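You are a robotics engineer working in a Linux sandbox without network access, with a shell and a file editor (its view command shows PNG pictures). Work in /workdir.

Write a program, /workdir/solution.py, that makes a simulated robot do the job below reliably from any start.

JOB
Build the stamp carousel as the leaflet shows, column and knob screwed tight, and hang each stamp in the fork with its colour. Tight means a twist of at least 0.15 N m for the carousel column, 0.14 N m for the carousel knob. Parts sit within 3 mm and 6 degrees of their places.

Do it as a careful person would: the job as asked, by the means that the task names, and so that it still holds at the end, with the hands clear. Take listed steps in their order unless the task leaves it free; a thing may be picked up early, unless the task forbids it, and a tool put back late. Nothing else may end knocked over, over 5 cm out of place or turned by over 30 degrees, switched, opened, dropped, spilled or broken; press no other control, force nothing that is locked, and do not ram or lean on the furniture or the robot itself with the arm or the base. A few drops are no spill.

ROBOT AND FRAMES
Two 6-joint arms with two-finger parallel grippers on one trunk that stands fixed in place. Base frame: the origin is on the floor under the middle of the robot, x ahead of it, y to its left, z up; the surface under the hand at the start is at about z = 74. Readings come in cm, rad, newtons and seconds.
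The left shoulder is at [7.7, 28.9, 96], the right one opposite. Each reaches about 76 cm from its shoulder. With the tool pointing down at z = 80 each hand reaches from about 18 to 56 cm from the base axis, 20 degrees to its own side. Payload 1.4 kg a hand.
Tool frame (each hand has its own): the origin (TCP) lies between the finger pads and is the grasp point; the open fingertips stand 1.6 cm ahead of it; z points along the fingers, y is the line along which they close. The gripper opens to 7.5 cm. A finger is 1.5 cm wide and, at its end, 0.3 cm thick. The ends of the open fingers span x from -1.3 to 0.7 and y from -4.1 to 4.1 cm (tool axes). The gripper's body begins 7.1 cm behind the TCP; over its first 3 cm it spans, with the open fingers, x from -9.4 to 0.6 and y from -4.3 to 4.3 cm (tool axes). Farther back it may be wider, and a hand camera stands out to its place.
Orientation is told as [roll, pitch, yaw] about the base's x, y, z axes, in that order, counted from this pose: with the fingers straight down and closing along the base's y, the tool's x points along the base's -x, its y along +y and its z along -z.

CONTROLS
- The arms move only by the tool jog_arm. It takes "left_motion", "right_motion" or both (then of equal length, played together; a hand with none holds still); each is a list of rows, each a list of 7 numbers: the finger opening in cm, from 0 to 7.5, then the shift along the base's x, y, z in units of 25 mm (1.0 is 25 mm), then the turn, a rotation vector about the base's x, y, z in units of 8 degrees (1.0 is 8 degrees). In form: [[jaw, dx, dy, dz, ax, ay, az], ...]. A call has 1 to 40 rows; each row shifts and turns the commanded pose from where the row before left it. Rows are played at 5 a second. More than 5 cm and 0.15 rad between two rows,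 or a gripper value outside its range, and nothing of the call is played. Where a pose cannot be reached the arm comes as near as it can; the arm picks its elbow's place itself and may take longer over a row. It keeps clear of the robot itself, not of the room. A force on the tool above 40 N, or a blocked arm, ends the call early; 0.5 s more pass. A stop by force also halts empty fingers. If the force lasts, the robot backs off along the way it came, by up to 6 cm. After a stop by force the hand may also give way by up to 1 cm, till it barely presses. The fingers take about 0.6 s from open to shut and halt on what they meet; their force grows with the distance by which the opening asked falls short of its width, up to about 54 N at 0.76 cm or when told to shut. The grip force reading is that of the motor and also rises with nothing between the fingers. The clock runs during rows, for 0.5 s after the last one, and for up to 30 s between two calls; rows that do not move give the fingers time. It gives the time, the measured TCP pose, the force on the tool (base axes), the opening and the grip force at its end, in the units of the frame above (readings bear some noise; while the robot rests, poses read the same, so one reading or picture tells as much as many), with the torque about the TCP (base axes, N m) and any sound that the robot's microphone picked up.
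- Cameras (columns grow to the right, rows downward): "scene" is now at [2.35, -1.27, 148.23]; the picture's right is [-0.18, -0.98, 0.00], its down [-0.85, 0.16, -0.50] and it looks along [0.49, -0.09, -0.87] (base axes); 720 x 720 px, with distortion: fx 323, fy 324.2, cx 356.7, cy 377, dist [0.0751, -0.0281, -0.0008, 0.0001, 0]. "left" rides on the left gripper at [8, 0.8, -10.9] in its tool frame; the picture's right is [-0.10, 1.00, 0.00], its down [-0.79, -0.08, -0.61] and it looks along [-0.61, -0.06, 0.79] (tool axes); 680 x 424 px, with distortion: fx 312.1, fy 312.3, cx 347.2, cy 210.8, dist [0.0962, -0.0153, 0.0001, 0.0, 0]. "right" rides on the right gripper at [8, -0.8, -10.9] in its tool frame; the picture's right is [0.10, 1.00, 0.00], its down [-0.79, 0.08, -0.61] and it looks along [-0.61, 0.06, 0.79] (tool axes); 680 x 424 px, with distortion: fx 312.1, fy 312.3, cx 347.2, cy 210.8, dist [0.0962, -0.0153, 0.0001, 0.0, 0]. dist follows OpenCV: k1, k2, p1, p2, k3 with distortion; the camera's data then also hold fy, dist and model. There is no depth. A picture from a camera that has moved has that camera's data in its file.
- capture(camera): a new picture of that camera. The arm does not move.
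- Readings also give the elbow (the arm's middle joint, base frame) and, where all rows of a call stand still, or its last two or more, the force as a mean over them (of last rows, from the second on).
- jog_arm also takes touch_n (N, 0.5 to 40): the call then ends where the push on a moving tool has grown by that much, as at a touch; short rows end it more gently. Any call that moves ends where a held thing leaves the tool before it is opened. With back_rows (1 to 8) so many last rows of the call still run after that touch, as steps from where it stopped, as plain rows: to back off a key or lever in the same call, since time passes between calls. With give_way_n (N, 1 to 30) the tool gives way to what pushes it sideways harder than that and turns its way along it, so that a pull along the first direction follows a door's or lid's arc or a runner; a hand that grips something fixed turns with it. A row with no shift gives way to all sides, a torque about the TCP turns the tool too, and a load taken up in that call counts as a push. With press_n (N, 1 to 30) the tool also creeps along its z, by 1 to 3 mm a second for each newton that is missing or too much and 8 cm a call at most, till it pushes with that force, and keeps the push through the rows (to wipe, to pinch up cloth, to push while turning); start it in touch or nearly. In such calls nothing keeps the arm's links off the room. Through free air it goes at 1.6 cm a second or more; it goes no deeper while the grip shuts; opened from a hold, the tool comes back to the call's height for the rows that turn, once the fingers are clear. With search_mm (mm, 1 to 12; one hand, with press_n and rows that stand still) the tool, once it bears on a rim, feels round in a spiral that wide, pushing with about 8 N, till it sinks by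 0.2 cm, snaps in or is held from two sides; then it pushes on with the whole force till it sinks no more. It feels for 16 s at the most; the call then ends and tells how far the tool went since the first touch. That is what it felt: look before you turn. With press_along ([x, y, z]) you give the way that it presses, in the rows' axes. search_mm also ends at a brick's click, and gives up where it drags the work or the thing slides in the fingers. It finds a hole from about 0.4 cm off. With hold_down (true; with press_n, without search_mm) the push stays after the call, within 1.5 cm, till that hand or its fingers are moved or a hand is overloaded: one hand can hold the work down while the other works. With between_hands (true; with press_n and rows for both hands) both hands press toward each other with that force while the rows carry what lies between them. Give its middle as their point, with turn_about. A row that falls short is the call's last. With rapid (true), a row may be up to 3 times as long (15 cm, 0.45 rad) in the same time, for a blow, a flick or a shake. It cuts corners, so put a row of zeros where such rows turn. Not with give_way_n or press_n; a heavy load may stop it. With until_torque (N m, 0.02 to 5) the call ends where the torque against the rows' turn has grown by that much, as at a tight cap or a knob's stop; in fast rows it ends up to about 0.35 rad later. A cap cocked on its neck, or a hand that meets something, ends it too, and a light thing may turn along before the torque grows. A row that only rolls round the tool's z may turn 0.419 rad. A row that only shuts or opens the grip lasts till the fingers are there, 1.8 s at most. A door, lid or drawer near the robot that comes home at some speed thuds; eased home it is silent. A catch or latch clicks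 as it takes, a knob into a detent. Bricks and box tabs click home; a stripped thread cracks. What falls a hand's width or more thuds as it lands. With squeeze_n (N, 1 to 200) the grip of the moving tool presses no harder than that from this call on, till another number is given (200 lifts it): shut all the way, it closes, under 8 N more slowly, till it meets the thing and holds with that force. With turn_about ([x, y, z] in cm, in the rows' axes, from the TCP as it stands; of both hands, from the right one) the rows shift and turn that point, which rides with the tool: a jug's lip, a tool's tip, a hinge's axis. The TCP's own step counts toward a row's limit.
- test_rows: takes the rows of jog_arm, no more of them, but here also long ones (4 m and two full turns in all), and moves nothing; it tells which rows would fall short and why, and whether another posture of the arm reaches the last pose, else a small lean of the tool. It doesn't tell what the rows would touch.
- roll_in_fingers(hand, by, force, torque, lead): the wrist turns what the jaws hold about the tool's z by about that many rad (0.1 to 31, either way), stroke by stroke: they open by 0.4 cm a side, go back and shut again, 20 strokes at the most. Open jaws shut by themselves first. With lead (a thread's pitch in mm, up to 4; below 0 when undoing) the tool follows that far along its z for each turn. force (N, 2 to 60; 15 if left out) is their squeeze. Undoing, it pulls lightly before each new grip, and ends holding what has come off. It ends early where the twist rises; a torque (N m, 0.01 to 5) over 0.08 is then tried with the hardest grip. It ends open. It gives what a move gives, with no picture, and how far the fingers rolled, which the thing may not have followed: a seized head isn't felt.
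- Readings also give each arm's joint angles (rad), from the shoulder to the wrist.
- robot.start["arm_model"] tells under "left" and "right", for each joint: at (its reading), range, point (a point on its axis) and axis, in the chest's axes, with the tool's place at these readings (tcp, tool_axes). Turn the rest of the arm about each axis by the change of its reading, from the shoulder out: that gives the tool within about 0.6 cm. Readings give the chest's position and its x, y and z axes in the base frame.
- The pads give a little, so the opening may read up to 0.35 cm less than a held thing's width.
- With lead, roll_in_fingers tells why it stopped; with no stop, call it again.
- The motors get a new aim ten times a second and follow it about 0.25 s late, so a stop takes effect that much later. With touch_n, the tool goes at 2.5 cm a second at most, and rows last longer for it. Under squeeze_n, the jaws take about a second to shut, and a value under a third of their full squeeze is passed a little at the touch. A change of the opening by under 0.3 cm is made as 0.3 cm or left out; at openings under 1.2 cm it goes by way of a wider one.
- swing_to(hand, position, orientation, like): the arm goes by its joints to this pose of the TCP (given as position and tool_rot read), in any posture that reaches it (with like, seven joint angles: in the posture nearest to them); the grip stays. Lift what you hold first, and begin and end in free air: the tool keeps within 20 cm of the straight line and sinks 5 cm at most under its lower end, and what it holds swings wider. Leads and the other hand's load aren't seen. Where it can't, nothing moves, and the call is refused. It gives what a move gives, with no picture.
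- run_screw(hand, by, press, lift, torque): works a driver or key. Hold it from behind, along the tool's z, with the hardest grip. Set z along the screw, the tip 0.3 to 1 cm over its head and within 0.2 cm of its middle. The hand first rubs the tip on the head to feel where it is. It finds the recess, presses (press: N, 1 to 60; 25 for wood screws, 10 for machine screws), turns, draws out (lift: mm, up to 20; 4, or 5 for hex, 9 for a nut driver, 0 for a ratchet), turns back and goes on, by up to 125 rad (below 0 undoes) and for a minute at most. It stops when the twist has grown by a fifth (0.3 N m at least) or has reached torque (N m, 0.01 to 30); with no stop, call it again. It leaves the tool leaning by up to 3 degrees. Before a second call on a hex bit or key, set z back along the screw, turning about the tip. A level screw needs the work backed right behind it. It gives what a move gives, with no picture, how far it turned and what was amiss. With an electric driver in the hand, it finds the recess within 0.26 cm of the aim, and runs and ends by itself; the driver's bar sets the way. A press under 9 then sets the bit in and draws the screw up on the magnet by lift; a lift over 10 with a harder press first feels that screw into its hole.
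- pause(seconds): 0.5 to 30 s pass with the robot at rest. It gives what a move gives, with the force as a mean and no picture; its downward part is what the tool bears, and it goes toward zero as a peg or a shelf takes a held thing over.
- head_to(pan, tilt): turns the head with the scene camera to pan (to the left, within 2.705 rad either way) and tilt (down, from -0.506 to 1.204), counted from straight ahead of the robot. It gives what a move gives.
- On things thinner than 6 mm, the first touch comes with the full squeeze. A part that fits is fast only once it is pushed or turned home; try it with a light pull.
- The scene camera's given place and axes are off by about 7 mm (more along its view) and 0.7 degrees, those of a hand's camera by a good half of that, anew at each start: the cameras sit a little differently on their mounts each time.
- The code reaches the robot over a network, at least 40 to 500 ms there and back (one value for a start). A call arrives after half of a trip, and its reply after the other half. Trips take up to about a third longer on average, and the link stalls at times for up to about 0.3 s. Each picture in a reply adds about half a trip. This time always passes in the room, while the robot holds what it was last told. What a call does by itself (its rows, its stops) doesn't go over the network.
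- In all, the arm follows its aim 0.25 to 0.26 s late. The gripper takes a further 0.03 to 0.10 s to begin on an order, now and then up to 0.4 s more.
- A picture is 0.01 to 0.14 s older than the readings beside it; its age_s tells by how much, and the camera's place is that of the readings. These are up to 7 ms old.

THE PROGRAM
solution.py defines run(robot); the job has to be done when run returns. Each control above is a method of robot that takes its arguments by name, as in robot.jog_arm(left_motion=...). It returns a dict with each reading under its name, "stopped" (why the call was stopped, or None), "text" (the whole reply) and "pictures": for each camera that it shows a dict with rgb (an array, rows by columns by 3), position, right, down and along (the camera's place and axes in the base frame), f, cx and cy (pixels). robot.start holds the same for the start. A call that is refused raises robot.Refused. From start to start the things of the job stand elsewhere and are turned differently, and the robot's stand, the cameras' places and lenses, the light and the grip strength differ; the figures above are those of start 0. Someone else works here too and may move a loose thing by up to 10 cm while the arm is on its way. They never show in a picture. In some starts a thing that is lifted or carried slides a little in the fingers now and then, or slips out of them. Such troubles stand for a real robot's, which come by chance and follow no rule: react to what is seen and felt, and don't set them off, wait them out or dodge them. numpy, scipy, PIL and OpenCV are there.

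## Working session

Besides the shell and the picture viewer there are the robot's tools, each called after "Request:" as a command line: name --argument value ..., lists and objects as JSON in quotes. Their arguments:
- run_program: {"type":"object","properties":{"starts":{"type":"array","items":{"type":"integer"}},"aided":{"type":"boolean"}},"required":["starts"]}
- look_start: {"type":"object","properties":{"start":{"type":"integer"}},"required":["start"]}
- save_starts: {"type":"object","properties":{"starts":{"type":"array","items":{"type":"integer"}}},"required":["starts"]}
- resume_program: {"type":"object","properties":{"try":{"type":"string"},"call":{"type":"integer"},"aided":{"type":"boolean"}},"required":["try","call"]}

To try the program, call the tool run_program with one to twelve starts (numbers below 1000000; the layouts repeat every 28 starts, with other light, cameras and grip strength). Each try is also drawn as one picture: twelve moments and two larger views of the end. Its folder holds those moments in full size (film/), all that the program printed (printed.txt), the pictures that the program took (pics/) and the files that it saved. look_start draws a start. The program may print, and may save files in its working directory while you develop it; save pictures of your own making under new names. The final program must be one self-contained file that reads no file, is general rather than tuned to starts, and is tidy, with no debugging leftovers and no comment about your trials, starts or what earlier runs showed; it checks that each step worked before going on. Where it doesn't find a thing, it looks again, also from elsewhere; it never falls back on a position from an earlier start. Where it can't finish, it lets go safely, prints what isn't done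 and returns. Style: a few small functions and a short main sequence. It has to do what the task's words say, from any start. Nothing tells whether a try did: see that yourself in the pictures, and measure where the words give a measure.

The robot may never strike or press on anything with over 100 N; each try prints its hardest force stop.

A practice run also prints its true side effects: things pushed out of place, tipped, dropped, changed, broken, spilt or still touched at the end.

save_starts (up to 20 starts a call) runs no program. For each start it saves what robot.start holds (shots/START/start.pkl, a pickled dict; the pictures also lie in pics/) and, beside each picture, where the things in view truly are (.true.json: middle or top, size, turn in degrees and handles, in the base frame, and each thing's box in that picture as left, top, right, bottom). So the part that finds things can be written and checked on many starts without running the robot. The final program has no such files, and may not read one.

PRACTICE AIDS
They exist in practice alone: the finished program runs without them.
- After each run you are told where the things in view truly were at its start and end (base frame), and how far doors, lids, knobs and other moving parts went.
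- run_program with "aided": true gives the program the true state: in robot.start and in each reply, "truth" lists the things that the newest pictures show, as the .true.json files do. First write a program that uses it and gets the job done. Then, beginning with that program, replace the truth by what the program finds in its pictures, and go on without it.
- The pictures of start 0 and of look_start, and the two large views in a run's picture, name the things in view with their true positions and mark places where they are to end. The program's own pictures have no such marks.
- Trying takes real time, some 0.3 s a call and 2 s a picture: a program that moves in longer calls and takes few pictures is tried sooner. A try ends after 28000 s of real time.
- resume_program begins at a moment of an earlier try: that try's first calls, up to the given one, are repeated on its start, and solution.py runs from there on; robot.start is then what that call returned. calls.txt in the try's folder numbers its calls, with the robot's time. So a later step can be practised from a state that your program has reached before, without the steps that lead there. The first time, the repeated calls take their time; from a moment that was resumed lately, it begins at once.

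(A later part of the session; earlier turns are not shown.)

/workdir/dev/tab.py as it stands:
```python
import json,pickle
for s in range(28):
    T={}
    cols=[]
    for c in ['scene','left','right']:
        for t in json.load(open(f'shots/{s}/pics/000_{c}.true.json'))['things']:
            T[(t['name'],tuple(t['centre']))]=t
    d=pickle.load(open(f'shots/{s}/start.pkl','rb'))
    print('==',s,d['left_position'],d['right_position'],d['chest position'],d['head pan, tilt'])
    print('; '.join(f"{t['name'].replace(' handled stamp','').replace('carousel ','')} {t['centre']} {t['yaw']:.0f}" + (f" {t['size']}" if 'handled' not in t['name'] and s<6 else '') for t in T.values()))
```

Request:
run_program --starts '[0]' --aided true

```text
start 0: the program ran to its end; ended at 19 s after 20 calls; force stops 0; side effects: none; picture: runs/003_start0/film.png
truly, at the start (base frame, cm): carousel foot middle [51.0, -9.0, 76.3], turned -90.0 degrees; brass collar middle [58.2, -30.6, 75.2], turned 89.0 degrees; brass collar middle [43.0, -31.2, 75.2], turned -101.0 degrees; red handled stamp middle [29.8, 23.0, 77.2], turned 101.0 degrees; orange handled stamp middle [46.5, -35.5, 77.8], turned -90.0 degrees; yellow handled stamp middle [53.9, 27.2, 77.8], turned -16.0 degrees; green handled stamp middle [46.5, 20.5, 77.8], turned -90.0 degrees; teal handled stamp middle [48.6, 25.1, 77.8], turned -5.0 degrees; blue handled stamp middle [59.8, -43.7, 77.8], turned 57.0 degrees; purple handled stamp middle [42.2, -42.0, 77.8], turned 134.0 degrees; pink handled stamp middle [65.0, -39.9, 77.2], turned 7.0 degrees; carousel wheel middle [51.0, 8.0, 76.5], turned -90.0 degrees; carousel column middle [47.0, -20.5, 81.4], turned -90.0 degrees; carousel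 knob middle [55.3, -21.8, 75.6], turned 11.0 degrees; stamp board middle [51.0, -9.0, 75.2], turned -90.0 degrees
truly, at the end (base frame, cm): carousel foot middle [51.0, -9.0, 76.3], turned -90.0 degrees; brass collar middle [58.2, -30.6, 75.2], turned 89.0 degrees; brass collar middle [43.0, -31.2, 75.2], turned -101.0 degrees; red handled stamp middle [29.8, 23.0, 77.2], turned 101.0 degrees; orange handled stamp middle [46.5, -35.5, 77.8], turned -90.0 degrees; yellow handled stamp middle [53.9, 27.2, 77.8], turned -16.0 degrees; green handled stamp middle [46.5, 20.5, 77.8], turned -90.0 degrees; teal handled stamp middle [48.6, 25.1, 77.8], turned -5.0 degrees; blue handled stamp middle [59.8, -43.7, 77.8], turned 57.0 degrees; pink handled stamp middle [65.0, -39.9, 77.2], turned 7.0 degrees; carousel wheel middle [51.0, 8.0, 76.5], turned -90.0 degrees; carousel column middle [47.0, -20.5, 81.4], turned -90.0 degrees; carousel knob middle [55.3, -21.8, 75.6], turned 11.0 degrees; stamp carousel leaflet middle [77.4, -12.3, 87.3], turned -85.0 degrees; stamp board middle [51.0, -9.0, 75.2], turned -90.0 degrees; tea towel middle [79.2, -44.2, 76.6], its own corners [[76.6, -46.5, 74.2], [92.8, -41.9, 74.0], [85.0, -49.7, 75.2], [65.2, -49.0, 74.1]], 17% lying open
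: 101.0, 'tilt': 0, 'foot_top_z': [74.0, 80.4]}, {'name': 'orange handled stamp', 'centre': [46.5, -35.5, 77.8], 'size': [2.8, 2.8, 6.4], 'yaw': -90.0, 'tilt': 0, 'foot_top_z': [74.6, 81.0]}, {'name': 'yellow handled stamp', 'centre': [53.9, 27.2, 77.8], 'size': [2.8, 2.8, 6.4], 'yaw': -16.0, 'tilt': 0, 'foot_top_z': [74.6, 81.0]}, {'name': 'green handled stamp', 'centre': [46.5, 20.5, 77.8], 'size': [2.8, 2.8, 6.4], 'yaw': -90.0, 'tilt': 0, 'foot_top_z': [74.6, 81.0]}, {'name': 'teal handled stamp', 'centre': [48.6, 25.1, 77.8], 'size': [2.8, 2.8, 6.4], 'yaw': -5.0, 'tilt': 0, 'foot_top_z': [74.6, 81.0]}, {'name': 'blue handled stamp', 'centre': [59.8, -43.7, 77.8], 'size': [2.8, 2.8, 6.4], 'yaw': 57.0, 'tilt': 0, 'foot_top_z': [74.6, 81.0]}, {'name': 'purple handled stamp', 'centre': [42.2, -42.0, 77.8], 'size': [2.8, 2.8, 6.4], 'yaw': 134.0, 'tilt': 0, 'foot_top_z': [74.6, 81.0]}, {'name': 'pink handled stamp', 'centre': [65.0, -39.9, 77.2], 'size': [2.8, 2.8, 6.4], 'yaw': 7.0, 'tilt': 0, 'foot_top_z': [74.0, 80.4]}, {'name': 'carousel wheel', 'centre': [51.0, 8.0, 76.5], 'size': [16.6, 16.6, 2.2], 'yaw': -90.0, 'tilt': 0, 'foot_top_z': [75.4, 77.6]}, {'name': 'carousel column', 'centre': [47.0, -20.5, 81.4], 'size': [2.5, 2.5, 13.6], 'yaw': -90.0, 'tilt': 0, 'foot_top_z': [74.6, 88.2]}, {'name': 'carousel knob', 'centre': [55.3, -21.8, 75.6], 'size': [3.0, 3.0, 2.1], 'yaw': 11.0, 'tilt': 0, 'foot_top_z': [74.6, 76.7]}, {'name': 'stamp board', 'centre': [51.0, -9.0, 75.2], 'size': [76.0, 18.0, 2.4], 'yaw': -90.0, 'tilt': 0, 'foot_top_z': [74.0, 76.4]}]
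go right [45, -25, 105] [0, -20, 0] -> [43.96, -24.88, 104.94] [  0.5 -18.7   1.9] [-2.6, -0.7, -1.4] None []
go right [62, -24, 98] [0, -35, 0] -> [61.95, -23.41, 97.81] [  0.3 -34.6  -0.5] [-5.9, -0.7, -3.6] None []
go right [60, -24, 93] [0, -20, 0] -> [61.97, -23.98, 96.15] [ -0.4 -30.3  -0.7] [-2.9, 0.1, -0.2] None []
go right [62, -12, 98] [0, -35, 0] -> [61.31, -19.15, 96.62] [  0.7 -30.9  -0.1] [-2.0, 0.0, -0.3] None []
go right [60, -12, 93] [0, -20, 0] -> [60.74, -19.17, 94.51] [ -0.1 -27.9  -0.2] [2.6, 0.3, 0.5] None []
go right [62, 0, 98] [0, -35, 0] -> [61.56, -17.32, 97.84] [  1.3 -33.5  -0.9] [-0.8, -0.5, 1.0] None []
go right [60, 0, 93] [0, -20, 0] -> [61.29, -17.32, 97.16] [  0.9 -32.3  -1. ] [-0.6, -1.0, 0.4] None []
right hand would fall short: row 1 (row 1: the arm can't take that pose from this posture; short by 24.4 cm and 0.0 rad; no clear posture reaches the last pose from here)
```

```bash
cd /workdir; ls -R runs/003_start0; cut -c1-300 runs/003_start0/printed.txt; cut -c1-250 runs/003_start0/calls.txt
```

```text
runs/003_start0:
calls.txt
film
film.png
pics
printed.txt
solution.py

runs/003_start0/film:
00_0s.png
01_0s.png
02_5s.png
03_5s.png
04_6s.png
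05_6s.png
06_12s.png
07_12s.png
08_18s.png
09_18s.png
10_19s.png
11_19s.png

runs/003_start0/pics:
000_left.json
000_left.png
000_right.json
000_right.png
000_scene.json
000_scene.png
007_scene.json
007_scene.png
010_right.json
010_right.png
013_right.json
013_right.png
015_right.json
015_right.png
017_right.json
017_right.png
019_right.json
019_right.png
022_right.json
022_right.png
['Refused', 'start']
go left [35, 25, 98] [0, 0, 0] -> [35.43, 24.86, 97.24] [1.  0.4 1.9] [1.6, -0.2, -0.9] None []
time_s: 1.5
left_position: [35.43, 24.86, 97.24]
left_tool_rot: [0.018, 0.007, 0.033]
left_ft_force: [1.6, -0.2, -0.9]
left_wrist_torque: [-0.06, 0.0, 0.08]
left_finger_gap: 7.5
left_grip_force: 0.0
left_joint angles: [0.154, 0.278, 0.0, 1.541, 1.335, 1.587, 0.187]
left_elbow: [15.09, 28.6, 121.39]
right_position: [23.96, -48.87, 102.27]
right_tool_rot: [-0.005, 0.004, -0.014]
right_ft_force: [-0.9, 0.4, -0.5]
right_wrist_torque: [0.02, -0.04, -0.02]
right_finger_gap: 7.5
right_grip_force: 0.0
right_joint angles: [-0.698, 0.091, 0.0, 1.56, 1.491, 1.578, -0.684]
right_elbow: [9.41, -32.81, 122.29]
left joints allow a turn about the tool's z of: [2.269, -1.92]
chest position: [-0.01, 0.02, 96.01]
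chest axes: [[1.0, 0.0, 0.0], [0.0, 1.0, -0.0001], [0.0, 0.0001, 1.0]]
head pan, tilt: [-0.18, 1.049]
dict_keys(['stopped', 'text', 'time_s', 'left_position', 'left_tool_rot', 'left_ft_force', 'left_wrist_torque', 'left_finger_gap', 'left_grip_force', 'left_joint angles', 'left_elbow', 'right_position', 'right_tool_rot', 'right_ft_force', 'right_wrist_torque', 'right_finger_gap', 'right_grip_force',
go left [35, 25, 98] [0, 0, 0] -> [35.03, 25.11, 98.08] [ 0.  -0.1 -1.1] [1.2, -1.5, 0.4] None []
go left [35, 25, 98] [0, 0, 0] -> [34.93, 25.07, 98.11] [-0.3  0.  -1.6] [1.4, -0.2, -0.1] None []
[34.93, 25.07, 98.11]
[34.92, 25.07, 98.12]
taken
[{'name': 'carousel foot', 'centre': [51.0, -9.0, 76.3], 'size': [12.4, 12.4, 3.4], 'yaw': -90.0, 'tilt': 0, 'foot_top_z': [74.6, 78.0]}, {'name': 'brass collar', 'centre': [58.2, -30.6, 75.2], 'size': [2.2, 2.2, 1.2], 'yaw': 89.0, 'tilt': 0, 'foot_top_z': [74.6, 75.8]}, {'name': 'brass collar', 'ce
go right [45, -25, 105] [0, -20, 0] -> [43.96, -24.88, 104.94] [  0.5 -18.7   1.9] [-2.6, -0.7, -1.4] None []
go right [62, -24, 98] [0, -35, 0] -> [61.95, -23.41, 97.81] [  0.3 -34.6  -0.5] [-5.9, -0.7, -3.6] None []
go right [60, -24, 93] [0, -20, 0] -> [61.97, -23.98, 96.15] [ -0.4 -30.3  -0.7] [-2.9, 0.1, -0.2] None []
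go right [62, -12, 98] [0, -35, 0] -> [61.31, -19.15, 96.62] [  0.7 -30.9  -0.1] [-2.0, 0.0, -0.3] None []
go right [60, -12, 93] [0, -20, 0] -> [60.74, -19.17, 94.51] [ -0.1 -27.9  -0.2] [2.6, 0.3, 0.5] None []
go right [62, 0, 98] [0, -35, 0] -> [61.56, -17.32, 97.84] [  1.3 -33.5  -0.9] [-0.8, -0.5, 1.0] None []
go right [60, 0, 93] [0, -20, 0] -> [61.29, -17.32, 97.16] [  0.9 -32.3  -1. ] [-0.6, -1.0, 0.4] None []
right hand would fall short: row 1 (row 1: the arm can't take that pose from this posture; short by 24.4 cm and 0.0 rad; no clear posture reaches the last pose from here)
1 1.5 s jog_arm
2 2.5 s jog_arm
3 3.5 s jog_arm
4 4.5 s jog_arm
5 5.5 s jog_arm
6 5.7 s capture
7 8.3 s jog_arm
8 10.1 s jog_arm
9 10.4 s capture
10 11.7 s jog_arm
11 12.0 s capture
12 13.4 s jog_arm
13 13.7 s capture
14 14.8 s jog_arm
15 15.1 s capture
16 16.2 s jog_arm
17 16.5 s capture
18 17.7 s jog_arm
19 18.0 s capture
20 18.4 s test_rows
```

View /workdir/runs/003_start0/film.png

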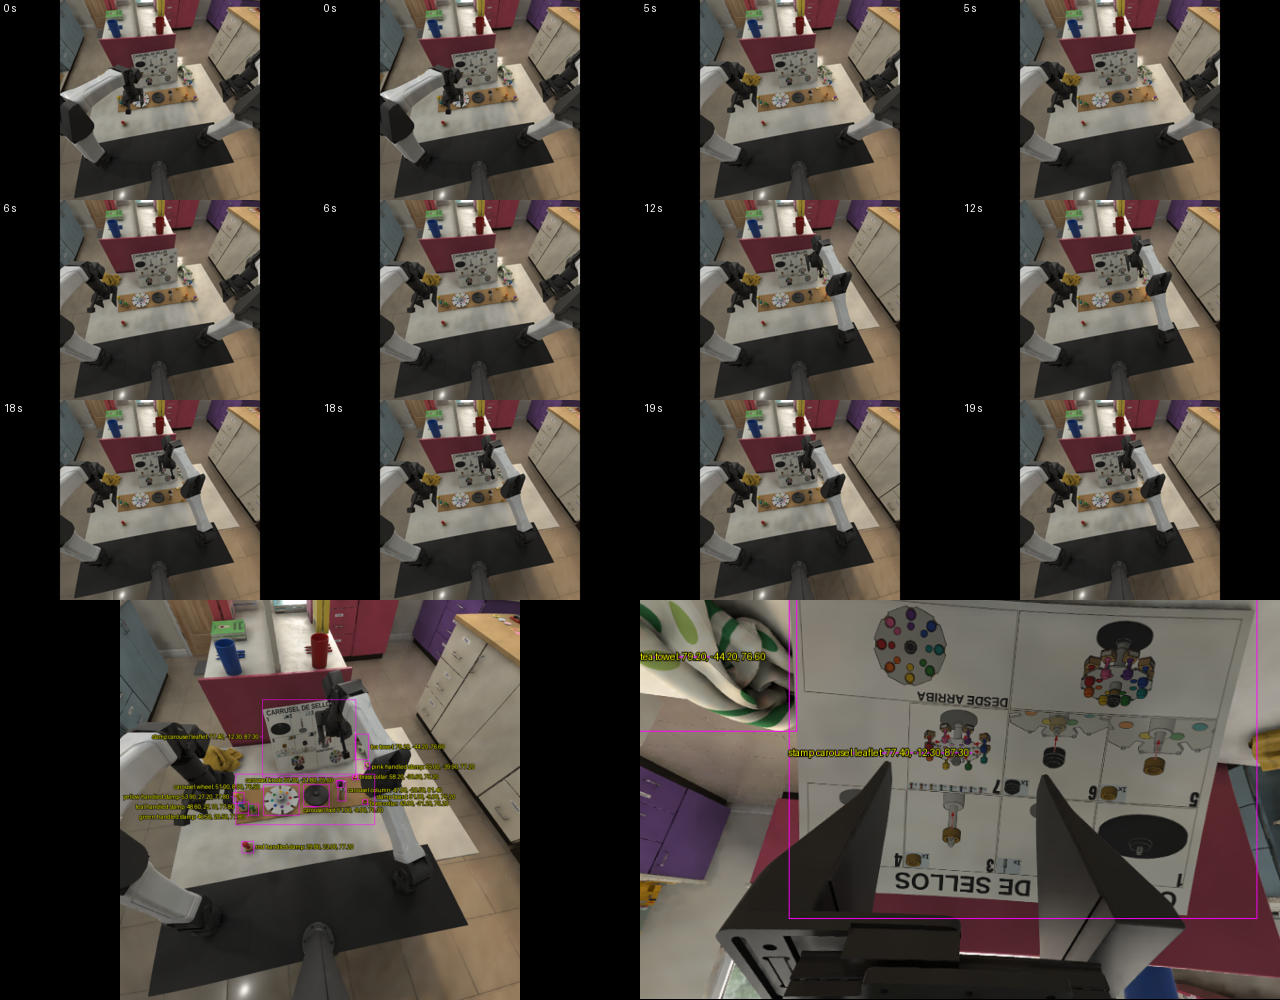

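```bash
cd /workdir; python3 -c "
from PIL import Image
a=Image.open('runs/003_start0/pics/019_right.png').rotate(180).crop((40,80,540,424)).resize((1500,1032),Image.LANCZOS)
from PIL import ImageEnhance
ImageEnhance.Brightness(a).enhance(1.7).save('view/a.png')
"
```

```text
(no output)
```

View /workdir/view/a.png

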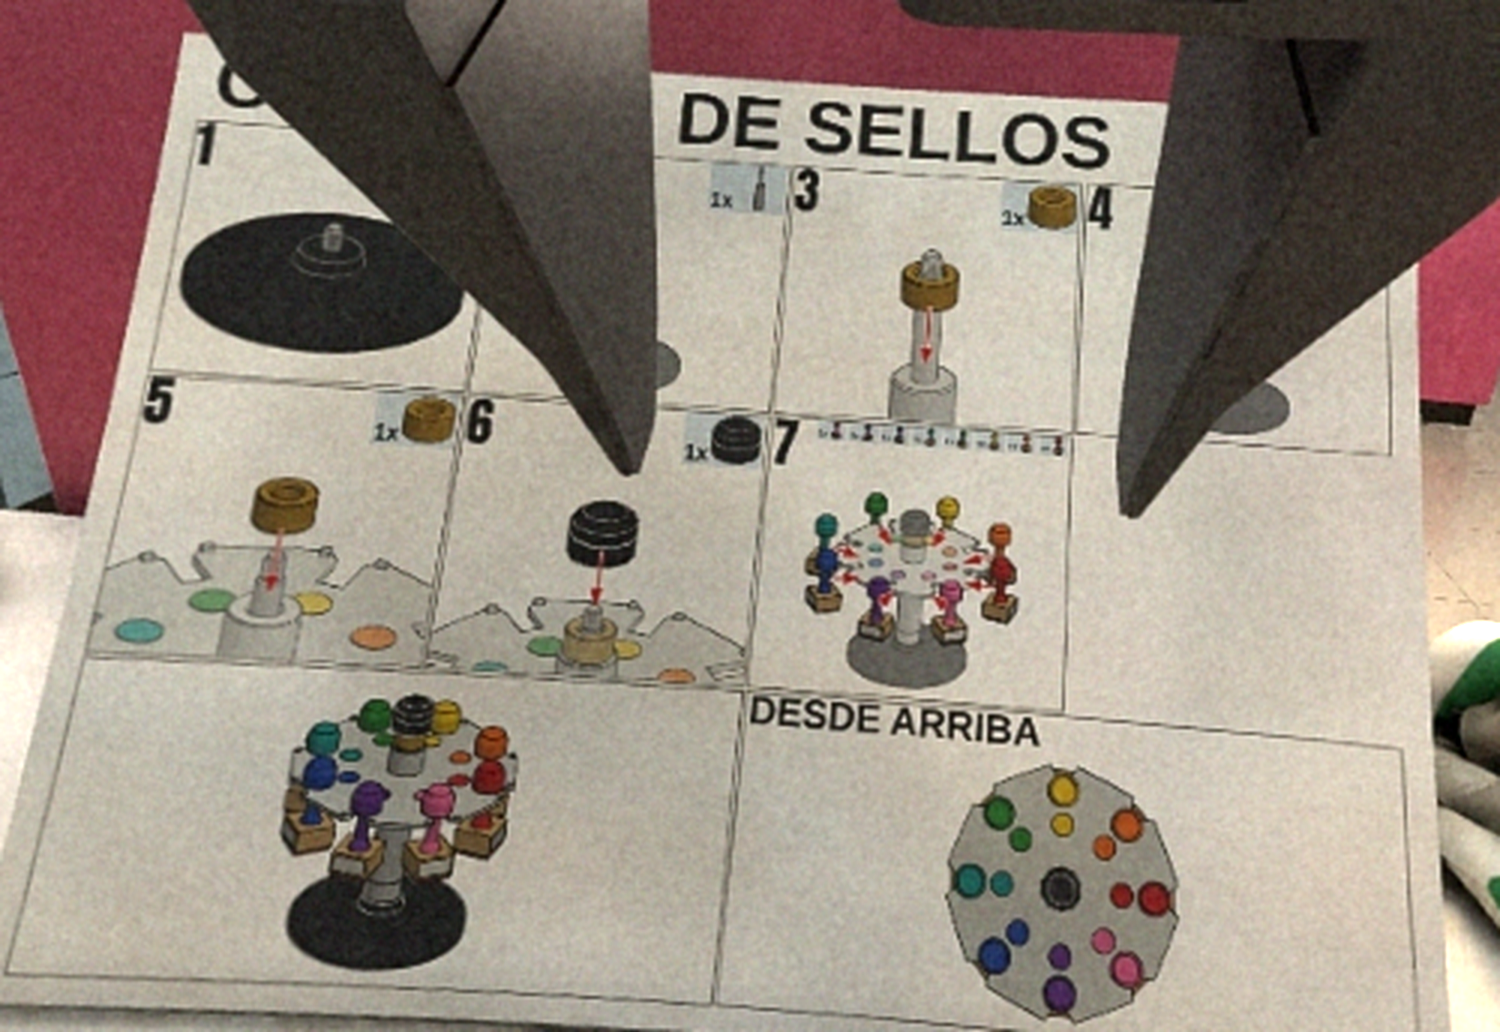

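```bash
cd /workdir; cat > dev/kin0.py <<'E'
import pickle, numpy as np
from scipy.spatial.transform import Rotation as Rot
np.set_printoptions(precision=3,suppress=True,linewidth=150)
for s in (0,5):
  d=pickle.load(open(f'shots/{s}/start.pkl','rb'))
  for h in ('left','right'):
    m=d['arm_model'][h]
    P=np.array(m['point']);A=np.array(m['axis']);q0=np.array(m['at'])
    R=np.eye(3);t=np.zeros(3)
    print(s,h)
    for i in range(7):
        if i==2: continue
        print(i,R@P[i]+t,R@A[i])
        Ri=Rot.from_rotvec(A[i]/np.linalg.norm(A[i])*([0,0,0,np.pi/2,0,np.pi/2,0][i]-q0[i])).as_matrix()
        t=t+R@(P[i]-Ri@P[i]);R=R@Ri
    print(R@m['tcp']+t); print((R@np.array(m['tool_axes']).T).T)
for s in range(0,28,3):
  d=pickle.load(open(f'shots/{s}/start.pkl','rb'))
  print(s,d['arm_model']['left']['point'][0],d['arm_model']['right']['point'][0])
  for c,p in d['pictures'].items():
    x=''
    if c!='scene':
        R=Rot.from_euler('xyz',d[c+'_tool_rot']).as_matrix()@np.diag([-1,1,-1]); x=(R.T@(p['position']-d[c+'_position']),R.T@p['along'])
    else: x=p['position']
    print('   ',c,p['f'],p['fy'],p['cx'],p['cy'],p['dist'],x)
E
python3 dev/kin0.py
```

```text
0 left
0 [ 6.   30.   -4.09] [ 0.  0. -1.]
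1 [ 8.    29.992  0.   ] [-0.  1.  0.]
3 [ 7.996 29.994 26.404] [-0.  1.  0.]
4 [32.501 29.996 32.397] [-0.  1. -0.]
5 [39.903 29.997 36.346] [ 0. -0.  1.]
6 [43.432 29.994 32.396] [-1. -0.  0.]
[56.524 29.996 27.991]
[[-0.  0. -1.]
 [-0.  1.  0.]
 [ 1.  0. -0.]]
0 right
0 [  6.   -30.    -4.09] [0. 0. 1.]
1 [  7.995 -29.996   0.   ] [0. 1. 0.]
3 [  7.994 -29.999  26.4  ] [ 0.  1. -0.]
4 [ 32.494 -30.     32.4  ] [ 0.  1. -0.]
5 [ 39.892 -30.003  36.35 ] [ 0. -0. -1.]
6 [ 43.424 -30.007  32.403] [ 1. -0. -0.]
[ 56.523 -30.004  28.01 ]
[[ 0. -0. -1.]
 [ 0.  1.  0.]
 [ 1. -0. -0.]]
5 left
0 [ 6.   30.   -4.09] [ 0.  0. -1.]
1 [ 7.996 29.996  0.   ] [0. 1. 0.]
3 [ 8.002 29.995 26.403] [0. 1. 0.]
4 [32.495 29.993 32.405] [0. 1. 0.]
5 [39.903 29.994 36.358] [-0.  0.  1.]
6 [43.425 30.002 32.412] [-1.  0.  0.]
[56.53  30.001 28.007]
[[-0.  0. -1.]
 [ 0.  1. -0.]
 [ 1. -0. -0.]]
5 right
0 [  6.   -30.    -4.09] [0. 0. 1.]
1 [  8.004 -29.995   0.   ] [0. 1. 0.]
3 [  8.    -30.     26.402] [0. 1. 0.]
4 [ 32.499 -30.     32.401] [0. 1. 0.]
5 [ 39.897 -30.003  36.353] [ 0. -0. -1.]
6 [ 43.429 -30.007  32.401] [ 1. -0.  0.]
[ 56.53  -30.004  28.003]
[[ 0. -0. -1.]
 [ 0.  1. -0.]
 [ 1. -0.  0.]]
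0 [6.0, 30.0, -4.09] [6.0, -30.0, -4.09]
    scene 323.0 324.2 356.7 377.0 [ 0.075 -0.028 -0.001  0.     0.   ] [  2.35  -1.27 148.23]
    right 312.1 312.3 347.2 210.8 [ 0.096 -0.015  0.     0.     0.   ] (array([  7.985,  -0.746, -10.875]), array([-0.609,  0.06 ,  0.791]))
    left 312.1 312.3 347.2 210.8 [ 0.096 -0.015  0.     0.     0.   ] (array([  7.995,   0.71 , -10.954]), array([-0.61 , -0.06 ,  0.791]))
3 [6.0, 30.0, -4.09] [6.0, -30.0, -4.09]
    scene 307.2 308.3 356.7 377.0 [ 0.075 -0.028 -0.001  0.     0.   ] [  1.27   0.41 147.26]
    right 312.1 312.3 347.2 210.8 [ 0.096 -0.015  0.     0.     0.   ] (array([  7.995,  -0.8  , -10.873]), array([-0.609,  0.062,  0.79 ]))
    left 312.1 312.3 347.2 210.8 [ 0.096 -0.015  0.     0.     0.   ] (array([  8.045,   0.719, -10.914]), array([-0.611, -0.058,  0.79 ]))
6 [6.0, 30.0, -4.09] [6.0, -30.0, -4.09]
    scene 314.0 315.1 356.7 377.0 [ 0.075 -0.028 -0.001  0.     0.   ] [  3.17   1.49 149.16]
    right 312.1 312.3 347.2 210.8 [ 0.096 -0.015  0.     0.     0.   ] (array([  7.961,  -0.8  , -10.828]), array([-0.609,  0.06 ,  0.791]))
    left 312.1 312.3 347.2 210.8 [ 0.096 -0.015  0.     0.     0.   ] (array([  8.089,   0.753, -10.927]), array([-0.609, -0.059,  0.791]))
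9 [6.0, 30.0, -4.09] [6.0, -30.0, -4.09]
    scene 324.5 325.7 356.7 377.0 [ 0.075 -0.028 -0.001  0.     0.   ] [  3.57  -0.09 149.5 ]
    right 312.1 312.3 347.2 210.8 [ 0.096 -0.015  0.     0.     0.   ] (array([  7.994,  -0.795, -10.89 ]), array([-0.609,  0.059,  0.791]))
    left 312.1 312.3 347.2 210.8 [ 0.096 -0.015  0.     0.     0.   ] (array([  8.012,   0.859, -10.965]), array([-0.61, -0.06,  0.79]))
12 [6.0, 30.0, -4.09] [6.0, -30.0, -4.09]
    scene 352.1 353.4 356.7 377.0 [ 0.075 -0.028 -0.001  0.     0.   ] [  2.27  -0.52 148.08]
    right 312.1 312.3 347.2 210.8 [ 0.096 -0.015  0.     0.     0.   ] (array([  8.006,  -0.811, -10.894]), array([-0.609,  0.058,  0.791]))
    left 312.1 312.3 347.2 210.8 [ 0.096 -0.015  0.     0.     0.   ] (array([  8.068,   0.813, -10.954]), array([-0.61 , -0.061,  0.79 ]))
15 [6.0, 30.0, -4.09] [6.0, -30.0, -4.09]
    scene 307.0 308.2 356.7 377.0 [ 0.075 -0.028 -0.001  0.     0.   ] [  1.21  -0.93 147.26]
    right 312.1 312.3 347.2 210.8 [ 0.096 -0.015  0.     0.     0.   ] (array([  7.985,  -0.801, -10.929]), array([-0.609,  0.058,  0.791]))
    left 312.1 312.3 347.2 210.8 [ 0.096 -0.015  0.     0.     0.   ] (array([  8.089,   0.752, -10.918]), array([-0.61 , -0.061,  0.79 ]))
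18 [6.0, 30.0, -4.09] [6.0, -30.0, -4.09]
    scene 339.1 340.3 356.7 377.0 [ 0.075 -0.028 -0.001  0.     0.   ] [  3.8    0.28 149.84]
    right 312.1 312.3 347.2 210.8 [ 0.096 -0.015  0.     0.     0.   ] (array([  8.036,  -0.754, -10.892]), array([-0.609,  0.058,  0.791]))
    left 312.1 312.3 347.2 210.8 [ 0.096 -0.015  0.     0.     0.   ] (array([  7.934,   0.76 , -10.954]), array([-0.609, -0.06 ,  0.791]))
21 [6.0, 30.0, -4.09] [6.0, -30.0, -4.09]
    scene 360.5 361.8 356.7 377.0 [ 0.075 -0.028 -0.001  0.     0.   ] [  1.63  -0.21 147.51]
    right 312.1 312.3 347.2 210.8 [ 0.096 -0.015  0.     0.     0.   ] (array([  8.056,  -0.775, -10.869]), array([-0.61 ,  0.061,  0.79 ]))
    left 312.1 312.3 347.2 210.8 [ 0.096 -0.015  0.     0.     0.   ] (array([  7.946,   0.836, -10.917]), array([-0.609, -0.059,  0.791]))
24 [6.0, 30.0, -4.09] [6.0, -30.0, -4.09]
    scene 344.7 345.9 356.7 377.0 [ 0.075 -0.028 -0.001  0.     0.   ] [  3.44  -0.4  149.35]
    right 312.1 312.3 347.2 210.8 [ 0.096 -0.015  0.     0.     0.   ] (array([  8.007,  -0.754, -10.862]), array([-0.608,  0.06 ,  0.791]))
    left 312.1 312.3 347.2 210.8 [ 0.096 -0.015  0.     0.     0.   ] (array([  7.944,   0.777, -10.972]), array([-0.608, -0.059,  0.791]))
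27 [6.0, 30.0, -4.09] [6.0, -30.0, -4.09]
    scene 308.0 309.1 356.7 377.0 [ 0.075 -0.028 -0.001  0.     0.   ] [  1.64   0.02 147.52]
    right 312.1 312.3 347.2 210.8 [ 0.096 -0.015  0.     0.     0.   ] (array([  8.016,  -0.768, -10.885]), array([-0.609,  0.06 ,  0.791]))
    left 312.1 312.3 347.2 210.8 [ 0.096 -0.015  0.     0.     0.   ] (array([  7.972,   0.744, -10.925]), array([-0.61, -0.06,  0.79]))
```

```bash
cd /workdir
cat > dev/base.py <<'E'
import numpy as np, cv2, pickle, time
from scipy.spatial.transform import Rotation as Rot
np.set_printoptions(precision=3,suppress=True,linewidth=170)
R0=np.diag([-1.,1,-1])
SIDE={'left':1,'right':-1}
LIM=np.array([[-2.5,2.5],[-1.53,2.05],[0.30,3.05],[-1.535,1.535],[-1.535,1.535],[-2.059,2.059]])
def Rx(a): c,s=np.cos(a),np.sin(a); return np.array([[1,0,0],[0,c,-s],[0,s,c]])
def Ry(a): c,s=np.cos(a),np.sin(a); return np.array([[c,0,s],[0,1,0],[-s,0,c]])
def Rz(a): c,s=np.cos(a),np.sin(a); return np.array([[c,-s,0],[s,c,0],[0,0,1]])
def rot(rpy): return Rot.from_euler('xyz',rpy).as_matrix()@R0
def att(yaw,pitch=0,roll=0): return Rz(np.radians(yaw))@Ry(-np.radians(pitch))@Rx(np.radians(roll))@R0
def pose(r,h): return np.array(r[h+'_position']),rot(r[h+'_tool_rot'])
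TOOL=Ry(np.pi/2)
def fk(h,q):
    A=Rz(q[0]); p=np.array([6,30*SIDE[h],96.])+A@[2,0,0]
    A=A@Ry(q[1]); p=p+A@[0,0,26.4]
    A=A@Ry(q[2]-np.pi/2); p=p+A@[24.5,0,6]
    A=A@Ry(q[3]); p=p+A@[7.4,0,0]
    A=A@Rz(q[4])@Rx(q[5])@TOOL
    return p+A@[4.4,0,16.63],A
def ik(h,p,R):
    w=p-R@[4.4,0,16.63]-[6,30*SIDE[h],96]
    a=np.arctan2(w[1],w[0]); M=Rz(-a)@R@TOOL.T
    pitch=np.arctan2(-M[2,0],M[0,0]); M=Ry(-pitch)@M
    u,v=np.hypot(w[0],w[1])-2-7.4*np.cos(pitch),w[2]+7.4*np.sin(pitch)
    L=np.hypot(24.5,6); c=(u*u+v*v-26.4**2-L*L)/(2*26.4*L)
    if abs(c)>1: return None
    b=np.arccos(c); q1=np.arctan2(u,v)-np.arctan2(L*np.sin(b),26.4+L*c); q2=b+np.arctan2(6,24.5)
    return np.array([a,q1,q2,pitch-q1-q2+np.pi/2,np.arctan2(M[1,0],M[0,0]),np.arctan2(M[2,1],M[2,2])])
def ok(q,m=0.0): return q is not None and np.all(q>LIM[:,0]+m) and np.all(q<LIM[:,1]-m)
def joints(r,h):
    j=r[h+'_joint angles']; s=SIDE[h]
    return np.array([-s*j[0],j[1],j[3],j[4],s*(j[5]-np.pi/2),-s*j[6]])
class B:
    def __init__(s,robot):
        s.robot=robot; s.r=robot.start; s.cmd={h:pose(s.r,h) for h in SIDE}; s.jaw={h:s.r[h+'_finger_gap'] for h in SIDE}; s.log=[]; s.truth=s.r.get('truth')
    def rec(s,kind,r,**k):
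        e={a:b for a,b in r.items() if a not in('pictures','arm_model')}
        s.log.append(dict(kind=kind,r=e,cmd=dict(s.cmd),**k))
    def path(s,h,poses,**k):
        rr=[]; p0,Ra=s.cmd[h]
        for p,R in poses:
            rr.append([float(x) for x in [s.jaw[h],*((p-p0)/2.5),*(np.degrees(Rot.from_matrix(R@Ra.T).as_rotvec())/8)]]); p0,Ra=p,R
        for i in range(0,len(rr),40):
            s.r=s.robot.jog_arm(**{h+'_motion':rr[i:i+40]},**k)
            if s.r['stopped']: print('STOP',s.r['stopped']); break
        s.cmd[h]=(p0,Ra); s.rec('move',s.r,h=h)
        return s.r
    def line(s,h,p,R=None,step=3.,still=0,**k):
        p0,Ra=s.cmd[h]; R=Ra if R is None else R; p=np.array(p,float)
        w=Rot.from_matrix(R@Ra.T).as_rotvec(); n=int(max(1,np.ceil(np.linalg.norm(p-p0)/step),np.ceil(np.linalg.norm(w)/0.14)))
        ps=[(p0+(p-p0)*t,Rot.from_rotvec(w*t).as_matrix()@Ra) for t in np.arange(1,n+1)/n]
        if not all(ok(ik(h,*x)) for x in ps): print('UNREACH',h,p); return None
        return s.path(h,ps+ps[-1:]*still,**k)
    def jmove(s,h,q,still=0,**k):
        if not ok(q): print('UNREACH',h,q); return None
        q0=ik(h,*s.cmd[h]); n=1
        while True:
            ps=[fk(h,q0+(q-q0)*t) for t in np.arange(n+1)/n]
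            if all(np.linalg.norm(a[0]-b[0])<4 and Rot.from_matrix(a[1]@b[1].T).magnitude()<0.14 for a,b in zip(ps,ps[1:])): break
            n+=1
        return s.path(h,ps[1:]+ps[-1:]*still,**k)
    def go(s,h,p,R,**k): return s.jmove(h,ik(h,np.array(p,float),R),**k)
    def grip(s,h,w,**k):
        s.jaw[h]=w; return s.path(h,[s.cmd[h]],**k)
    def cap(s,c):
        r=s.robot.capture(camera=c); s.truth=r.get('truth'); p=r['pictures'][c]
        s.rec('pic',s.r,cam=c,pic={a:(b if a!='rgb' else cv2.imencode('.png',b)[1]) for a,b in p.items()},truth=s.truth); return p
    def thing(s,n,k=0): return [t for t in s.truth if n in t['name']][k]
    def save(s): pickle.dump(s.log,open('log.pkl','wb'))
E
cat dev/base.py > solution.py; cat >> solution.py <<'E'
def run(robot):
    b=B(robot); t0=time.time()
    for h in SIDE: print(joints(b.r,h), ik(h,*pose(b.r,h)))
    robot.head_to(pan=0,tilt=1.05)
    b.go('left',[30,35,98],att(0))
    b.cap('scene')
    def look(h,target,yaw,pitch,d):
        R=att(yaw,pitch); p=np.array(target)-R@(np.array([-0.61,0,0.79])*d)
        if b.go(h,p,R,still=2): b.cap(h)
    look('left',[51,8,76],-25,0,14)
    look('left',[51,8,76],-25,-10,12)
    look('left',[48,8,76],-25,0,7)
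    look('left',[48,10,76],-25,20,7)
    b.go('left',[35,23,95],att(0))
    look('left',[29.8,23,78],0,-30,8)
    look('left',[29.8,23,78],0,0,6)
    look('left',[29.8,23,78],-80,0,6)
    look('left',[29.8,23,78],-80,25,6)
    b.go('left',[35,23,95],att(0))
    look('left',[29.8,23,78],100,0,6)
    look('left',[29.8,23,78],100,25,6)
    b.go('left',[30,23,98],att(0))
    look('right',[51,-9,76],-20,0,18)
    look('right',[51,-9,76],-20,0,8)
    look('right',[51,-9,76],-10,25,8)
    look('right',[51,-9,77],-10,25,3)
    look('right',[51,-9,76],-20,0,18)
    look('right',[47,-20.5,83],10,0,12)
    look('right',[47,-20.5,86],10,40,6)
    look('right',[47,-20.5,88],10,0,4)
    look('right',[43,-31.2,75],0,0,12)
    look('right',[43,-31.2,75],0,10,4)
    look('right',[43,-31.2,75],0,0,12)
    b.go('right',[35,-25,95],att(0))
    b.go('right',[33,-8,90],att(0))
    b.go('left',[35,6,97],att(-90,40)); b.cap('left'); b.cap('scene')
    b.go('right',[33,-8,90],att(-90)); b.cap('left'); b.cap('scene')
    b.grip('right',0); b.cap('left'); b.cap('right')
    b.grip('right',2.5); b.cap('left'); b.cap('right')
    b.save(); print(time.time()-t0)
E
```

```text
(no output)
```

Request:
run_program --starts '[0]' --aided true

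```text
start 0: the program ran to its end; ended at 78 s after 57 calls; force stops 0; side effects: none; picture: runs/004_start0/film.png
truly, at the start (base frame, cm): carousel foot middle [51.0, -9.0, 76.3], turned -90.0 degrees; brass collar middle [58.2, -30.6, 75.2], turned 89.0 degrees; brass collar middle [43.0, -31.2, 75.2], turned -101.0 degrees; red handled stamp middle [29.8, 23.0, 77.2], turned 101.0 degrees; orange handled stamp middle [46.5, -35.5, 77.8], turned -90.0 degrees; yellow handled stamp middle [53.9, 27.2, 77.8], turned -16.0 degrees; green handled stamp middle [46.5, 20.5, 77.8], turned -90.0 degrees; teal handled stamp middle [48.6, 25.1, 77.8], turned -5.0 degrees; blue handled stamp middle [59.8, -43.7, 77.8], turned 57.0 degrees; purple handled stamp middle [42.2, -42.0, 77.8], turned 134.0 degrees; pink handled stamp middle [65.0, -39.9, 77.2], turned 7.0 degrees; carousel wheel middle [51.0, 8.0, 76.5], turned -90.0 degrees; carousel column middle [47.0, -20.5, 81.4], turned -90.0 degrees; carousel knob middle [55.3, -21.8, 75.6], turned 11.0 degrees; stamp board middle [51.0, -9.0, 75.2], turned -90.0 degrees
truly, at the end (base frame, cm): carousel foot middle [51.0, -9.0, 76.3], turned -90.0 degrees; brass collar middle [58.2, -30.6, 75.2], turned 89.0 degrees; brass collar middle [43.0, -31.2, 75.2], turned -101.0 degrees; red handled stamp middle [29.8, 23.0, 77.2], turned 101.0 degrees; orange handled stamp middle [46.5, -35.5, 77.8], turned -90.0 degrees; yellow handled stamp middle [53.9, 27.2, 77.8], turned -16.0 degrees; green handled stamp middle [46.5, 20.5, 77.8], turned -90.0 degrees; teal handled stamp middle [48.6, 25.1, 77.8], turned -5.0 degrees; blue handled stamp middle [59.8, -43.7, 77.8], turned 57.0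 degrees; purple handled stamp middle [42.2, -42.0, 77.8], turned 134.0 degrees; pink handled stamp middle [65.0, -39.9, 77.2], turned 7.0 degrees; carousel wheel middle [51.0, 8.0, 76.5], turned -90.0 degrees; carousel column middle [47.0, -20.5, 81.4], turned -90.0 degrees; carousel knob middle [55.3, -21.8, 75.6], turned 11.0 degrees; stamp board middle [51.0, -9.0, 75.2], turned -90.0 degrees; stamp carousel leaflet middle [77.4, -12.3, 87.3], turned -85.0 degrees
[-0.597  0.375  1.449  1.312  0.012 -0.59 ] [-0.597  0.375  1.449  1.313  0.012 -0.59 ]
[-0.698  0.091  1.56   1.491 -0.007 -0.684] [-0.699  0.091  1.561  1.489 -0.006 -0.685]
UNREACH left None
UNREACH left [-0.543  0.385  2.098  0.956  0.324 -2.337]
UNREACH right [0.578 0.237 1.882 1.023 0.    2.148]
109.97364640235901
```

```bash
cd /workdir; d=$(ls -d runs/* | tail -1); cut -c1-200 $d/printed.txt; ls $d $d/pics | grep -v json | tr '\n' ' '
```

```text
[-0.597  0.375  1.449  1.312  0.012 -0.59 ] [-0.597  0.375  1.449  1.313  0.012 -0.59 ]
[-0.698  0.091  1.56   1.491 -0.007 -0.684] [-0.699  0.091  1.561  1.489 -0.006 -0.685]
UNREACH left None
UNREACH left [-0.543  0.385  2.098  0.956  0.324 -2.337]
UNREACH right [0.578 0.237 1.882 1.023 0.    2.148]
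109.97364640235901
runs/004_start0: calls.txt film film.png log.pkl pics printed.txt solution.py  runs/004_start0/pics: 000_left.png 000_right.png 000_scene.png 003_scene.png 005_left.png 008_left.png 010_left.png 014_left.png 016_left.png 019_left.png 021_left.png 025_left.png 029_right.png 032_right.png 034_right.png 036_right.png 039_right.png 041_right.png 044_right.png 046_right.png 049_right.png 051_right.png 053_right.png 059_left.png 060_scene.png 061_left.png 062_scene.png 064_left.png 065_right.png 067_left.png 068_right.png 
```

```bash
cd /workdir; cat > dev/mont.py <<'E'
import sys
from PIL import Image, ImageDraw
def mont(files,out,cols=3,scale=1.0,crop=None):
    ims=[]
    for f in files:
        im=Image.open(f).convert('RGB')
        if crop: im=im.crop(crop)
        im=im.resize((int(im.width*scale),int(im.height*scale)),Image.LANCZOS)
        ImageDraw.Draw(im).text((3,3),f.split('/')[-1],fill=(255,255,0)); ims.append(im)
    w=max(i.width for i in ims);h=max(i.height for i in ims)
    W=Image.new('RGB',(w*cols,h*((len(ims)+cols-1)//cols)))
    for i,im in enumerate(ims): W.paste(im,(w*(i%cols),h*(i//cols)))
    W.save(out)
if __name__=='__main__':
    a=sys.argv
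    crop=None if a[3]=='-' else tuple(map(int,a[3].split(',')))
    mont(a[4:],'/workdir/view/a.png',int(a[1]),float(a[2]),crop)
E
cd runs/004_start0/pics; python3 /workdir/dev/mont.py 2 1.15 - 008_left.png 010_left.png 019_left.png 021_left.png 034_right.png 041_right.png; cp /workdir/view/a.png /workdir/view/b.png;  python3 /workdir/dev/mont.py 2 1.15 - 044_right.png 046_right.png 051_right.png 064_left.png 065_right.png 068_right.png
```

```text
(no output)
```

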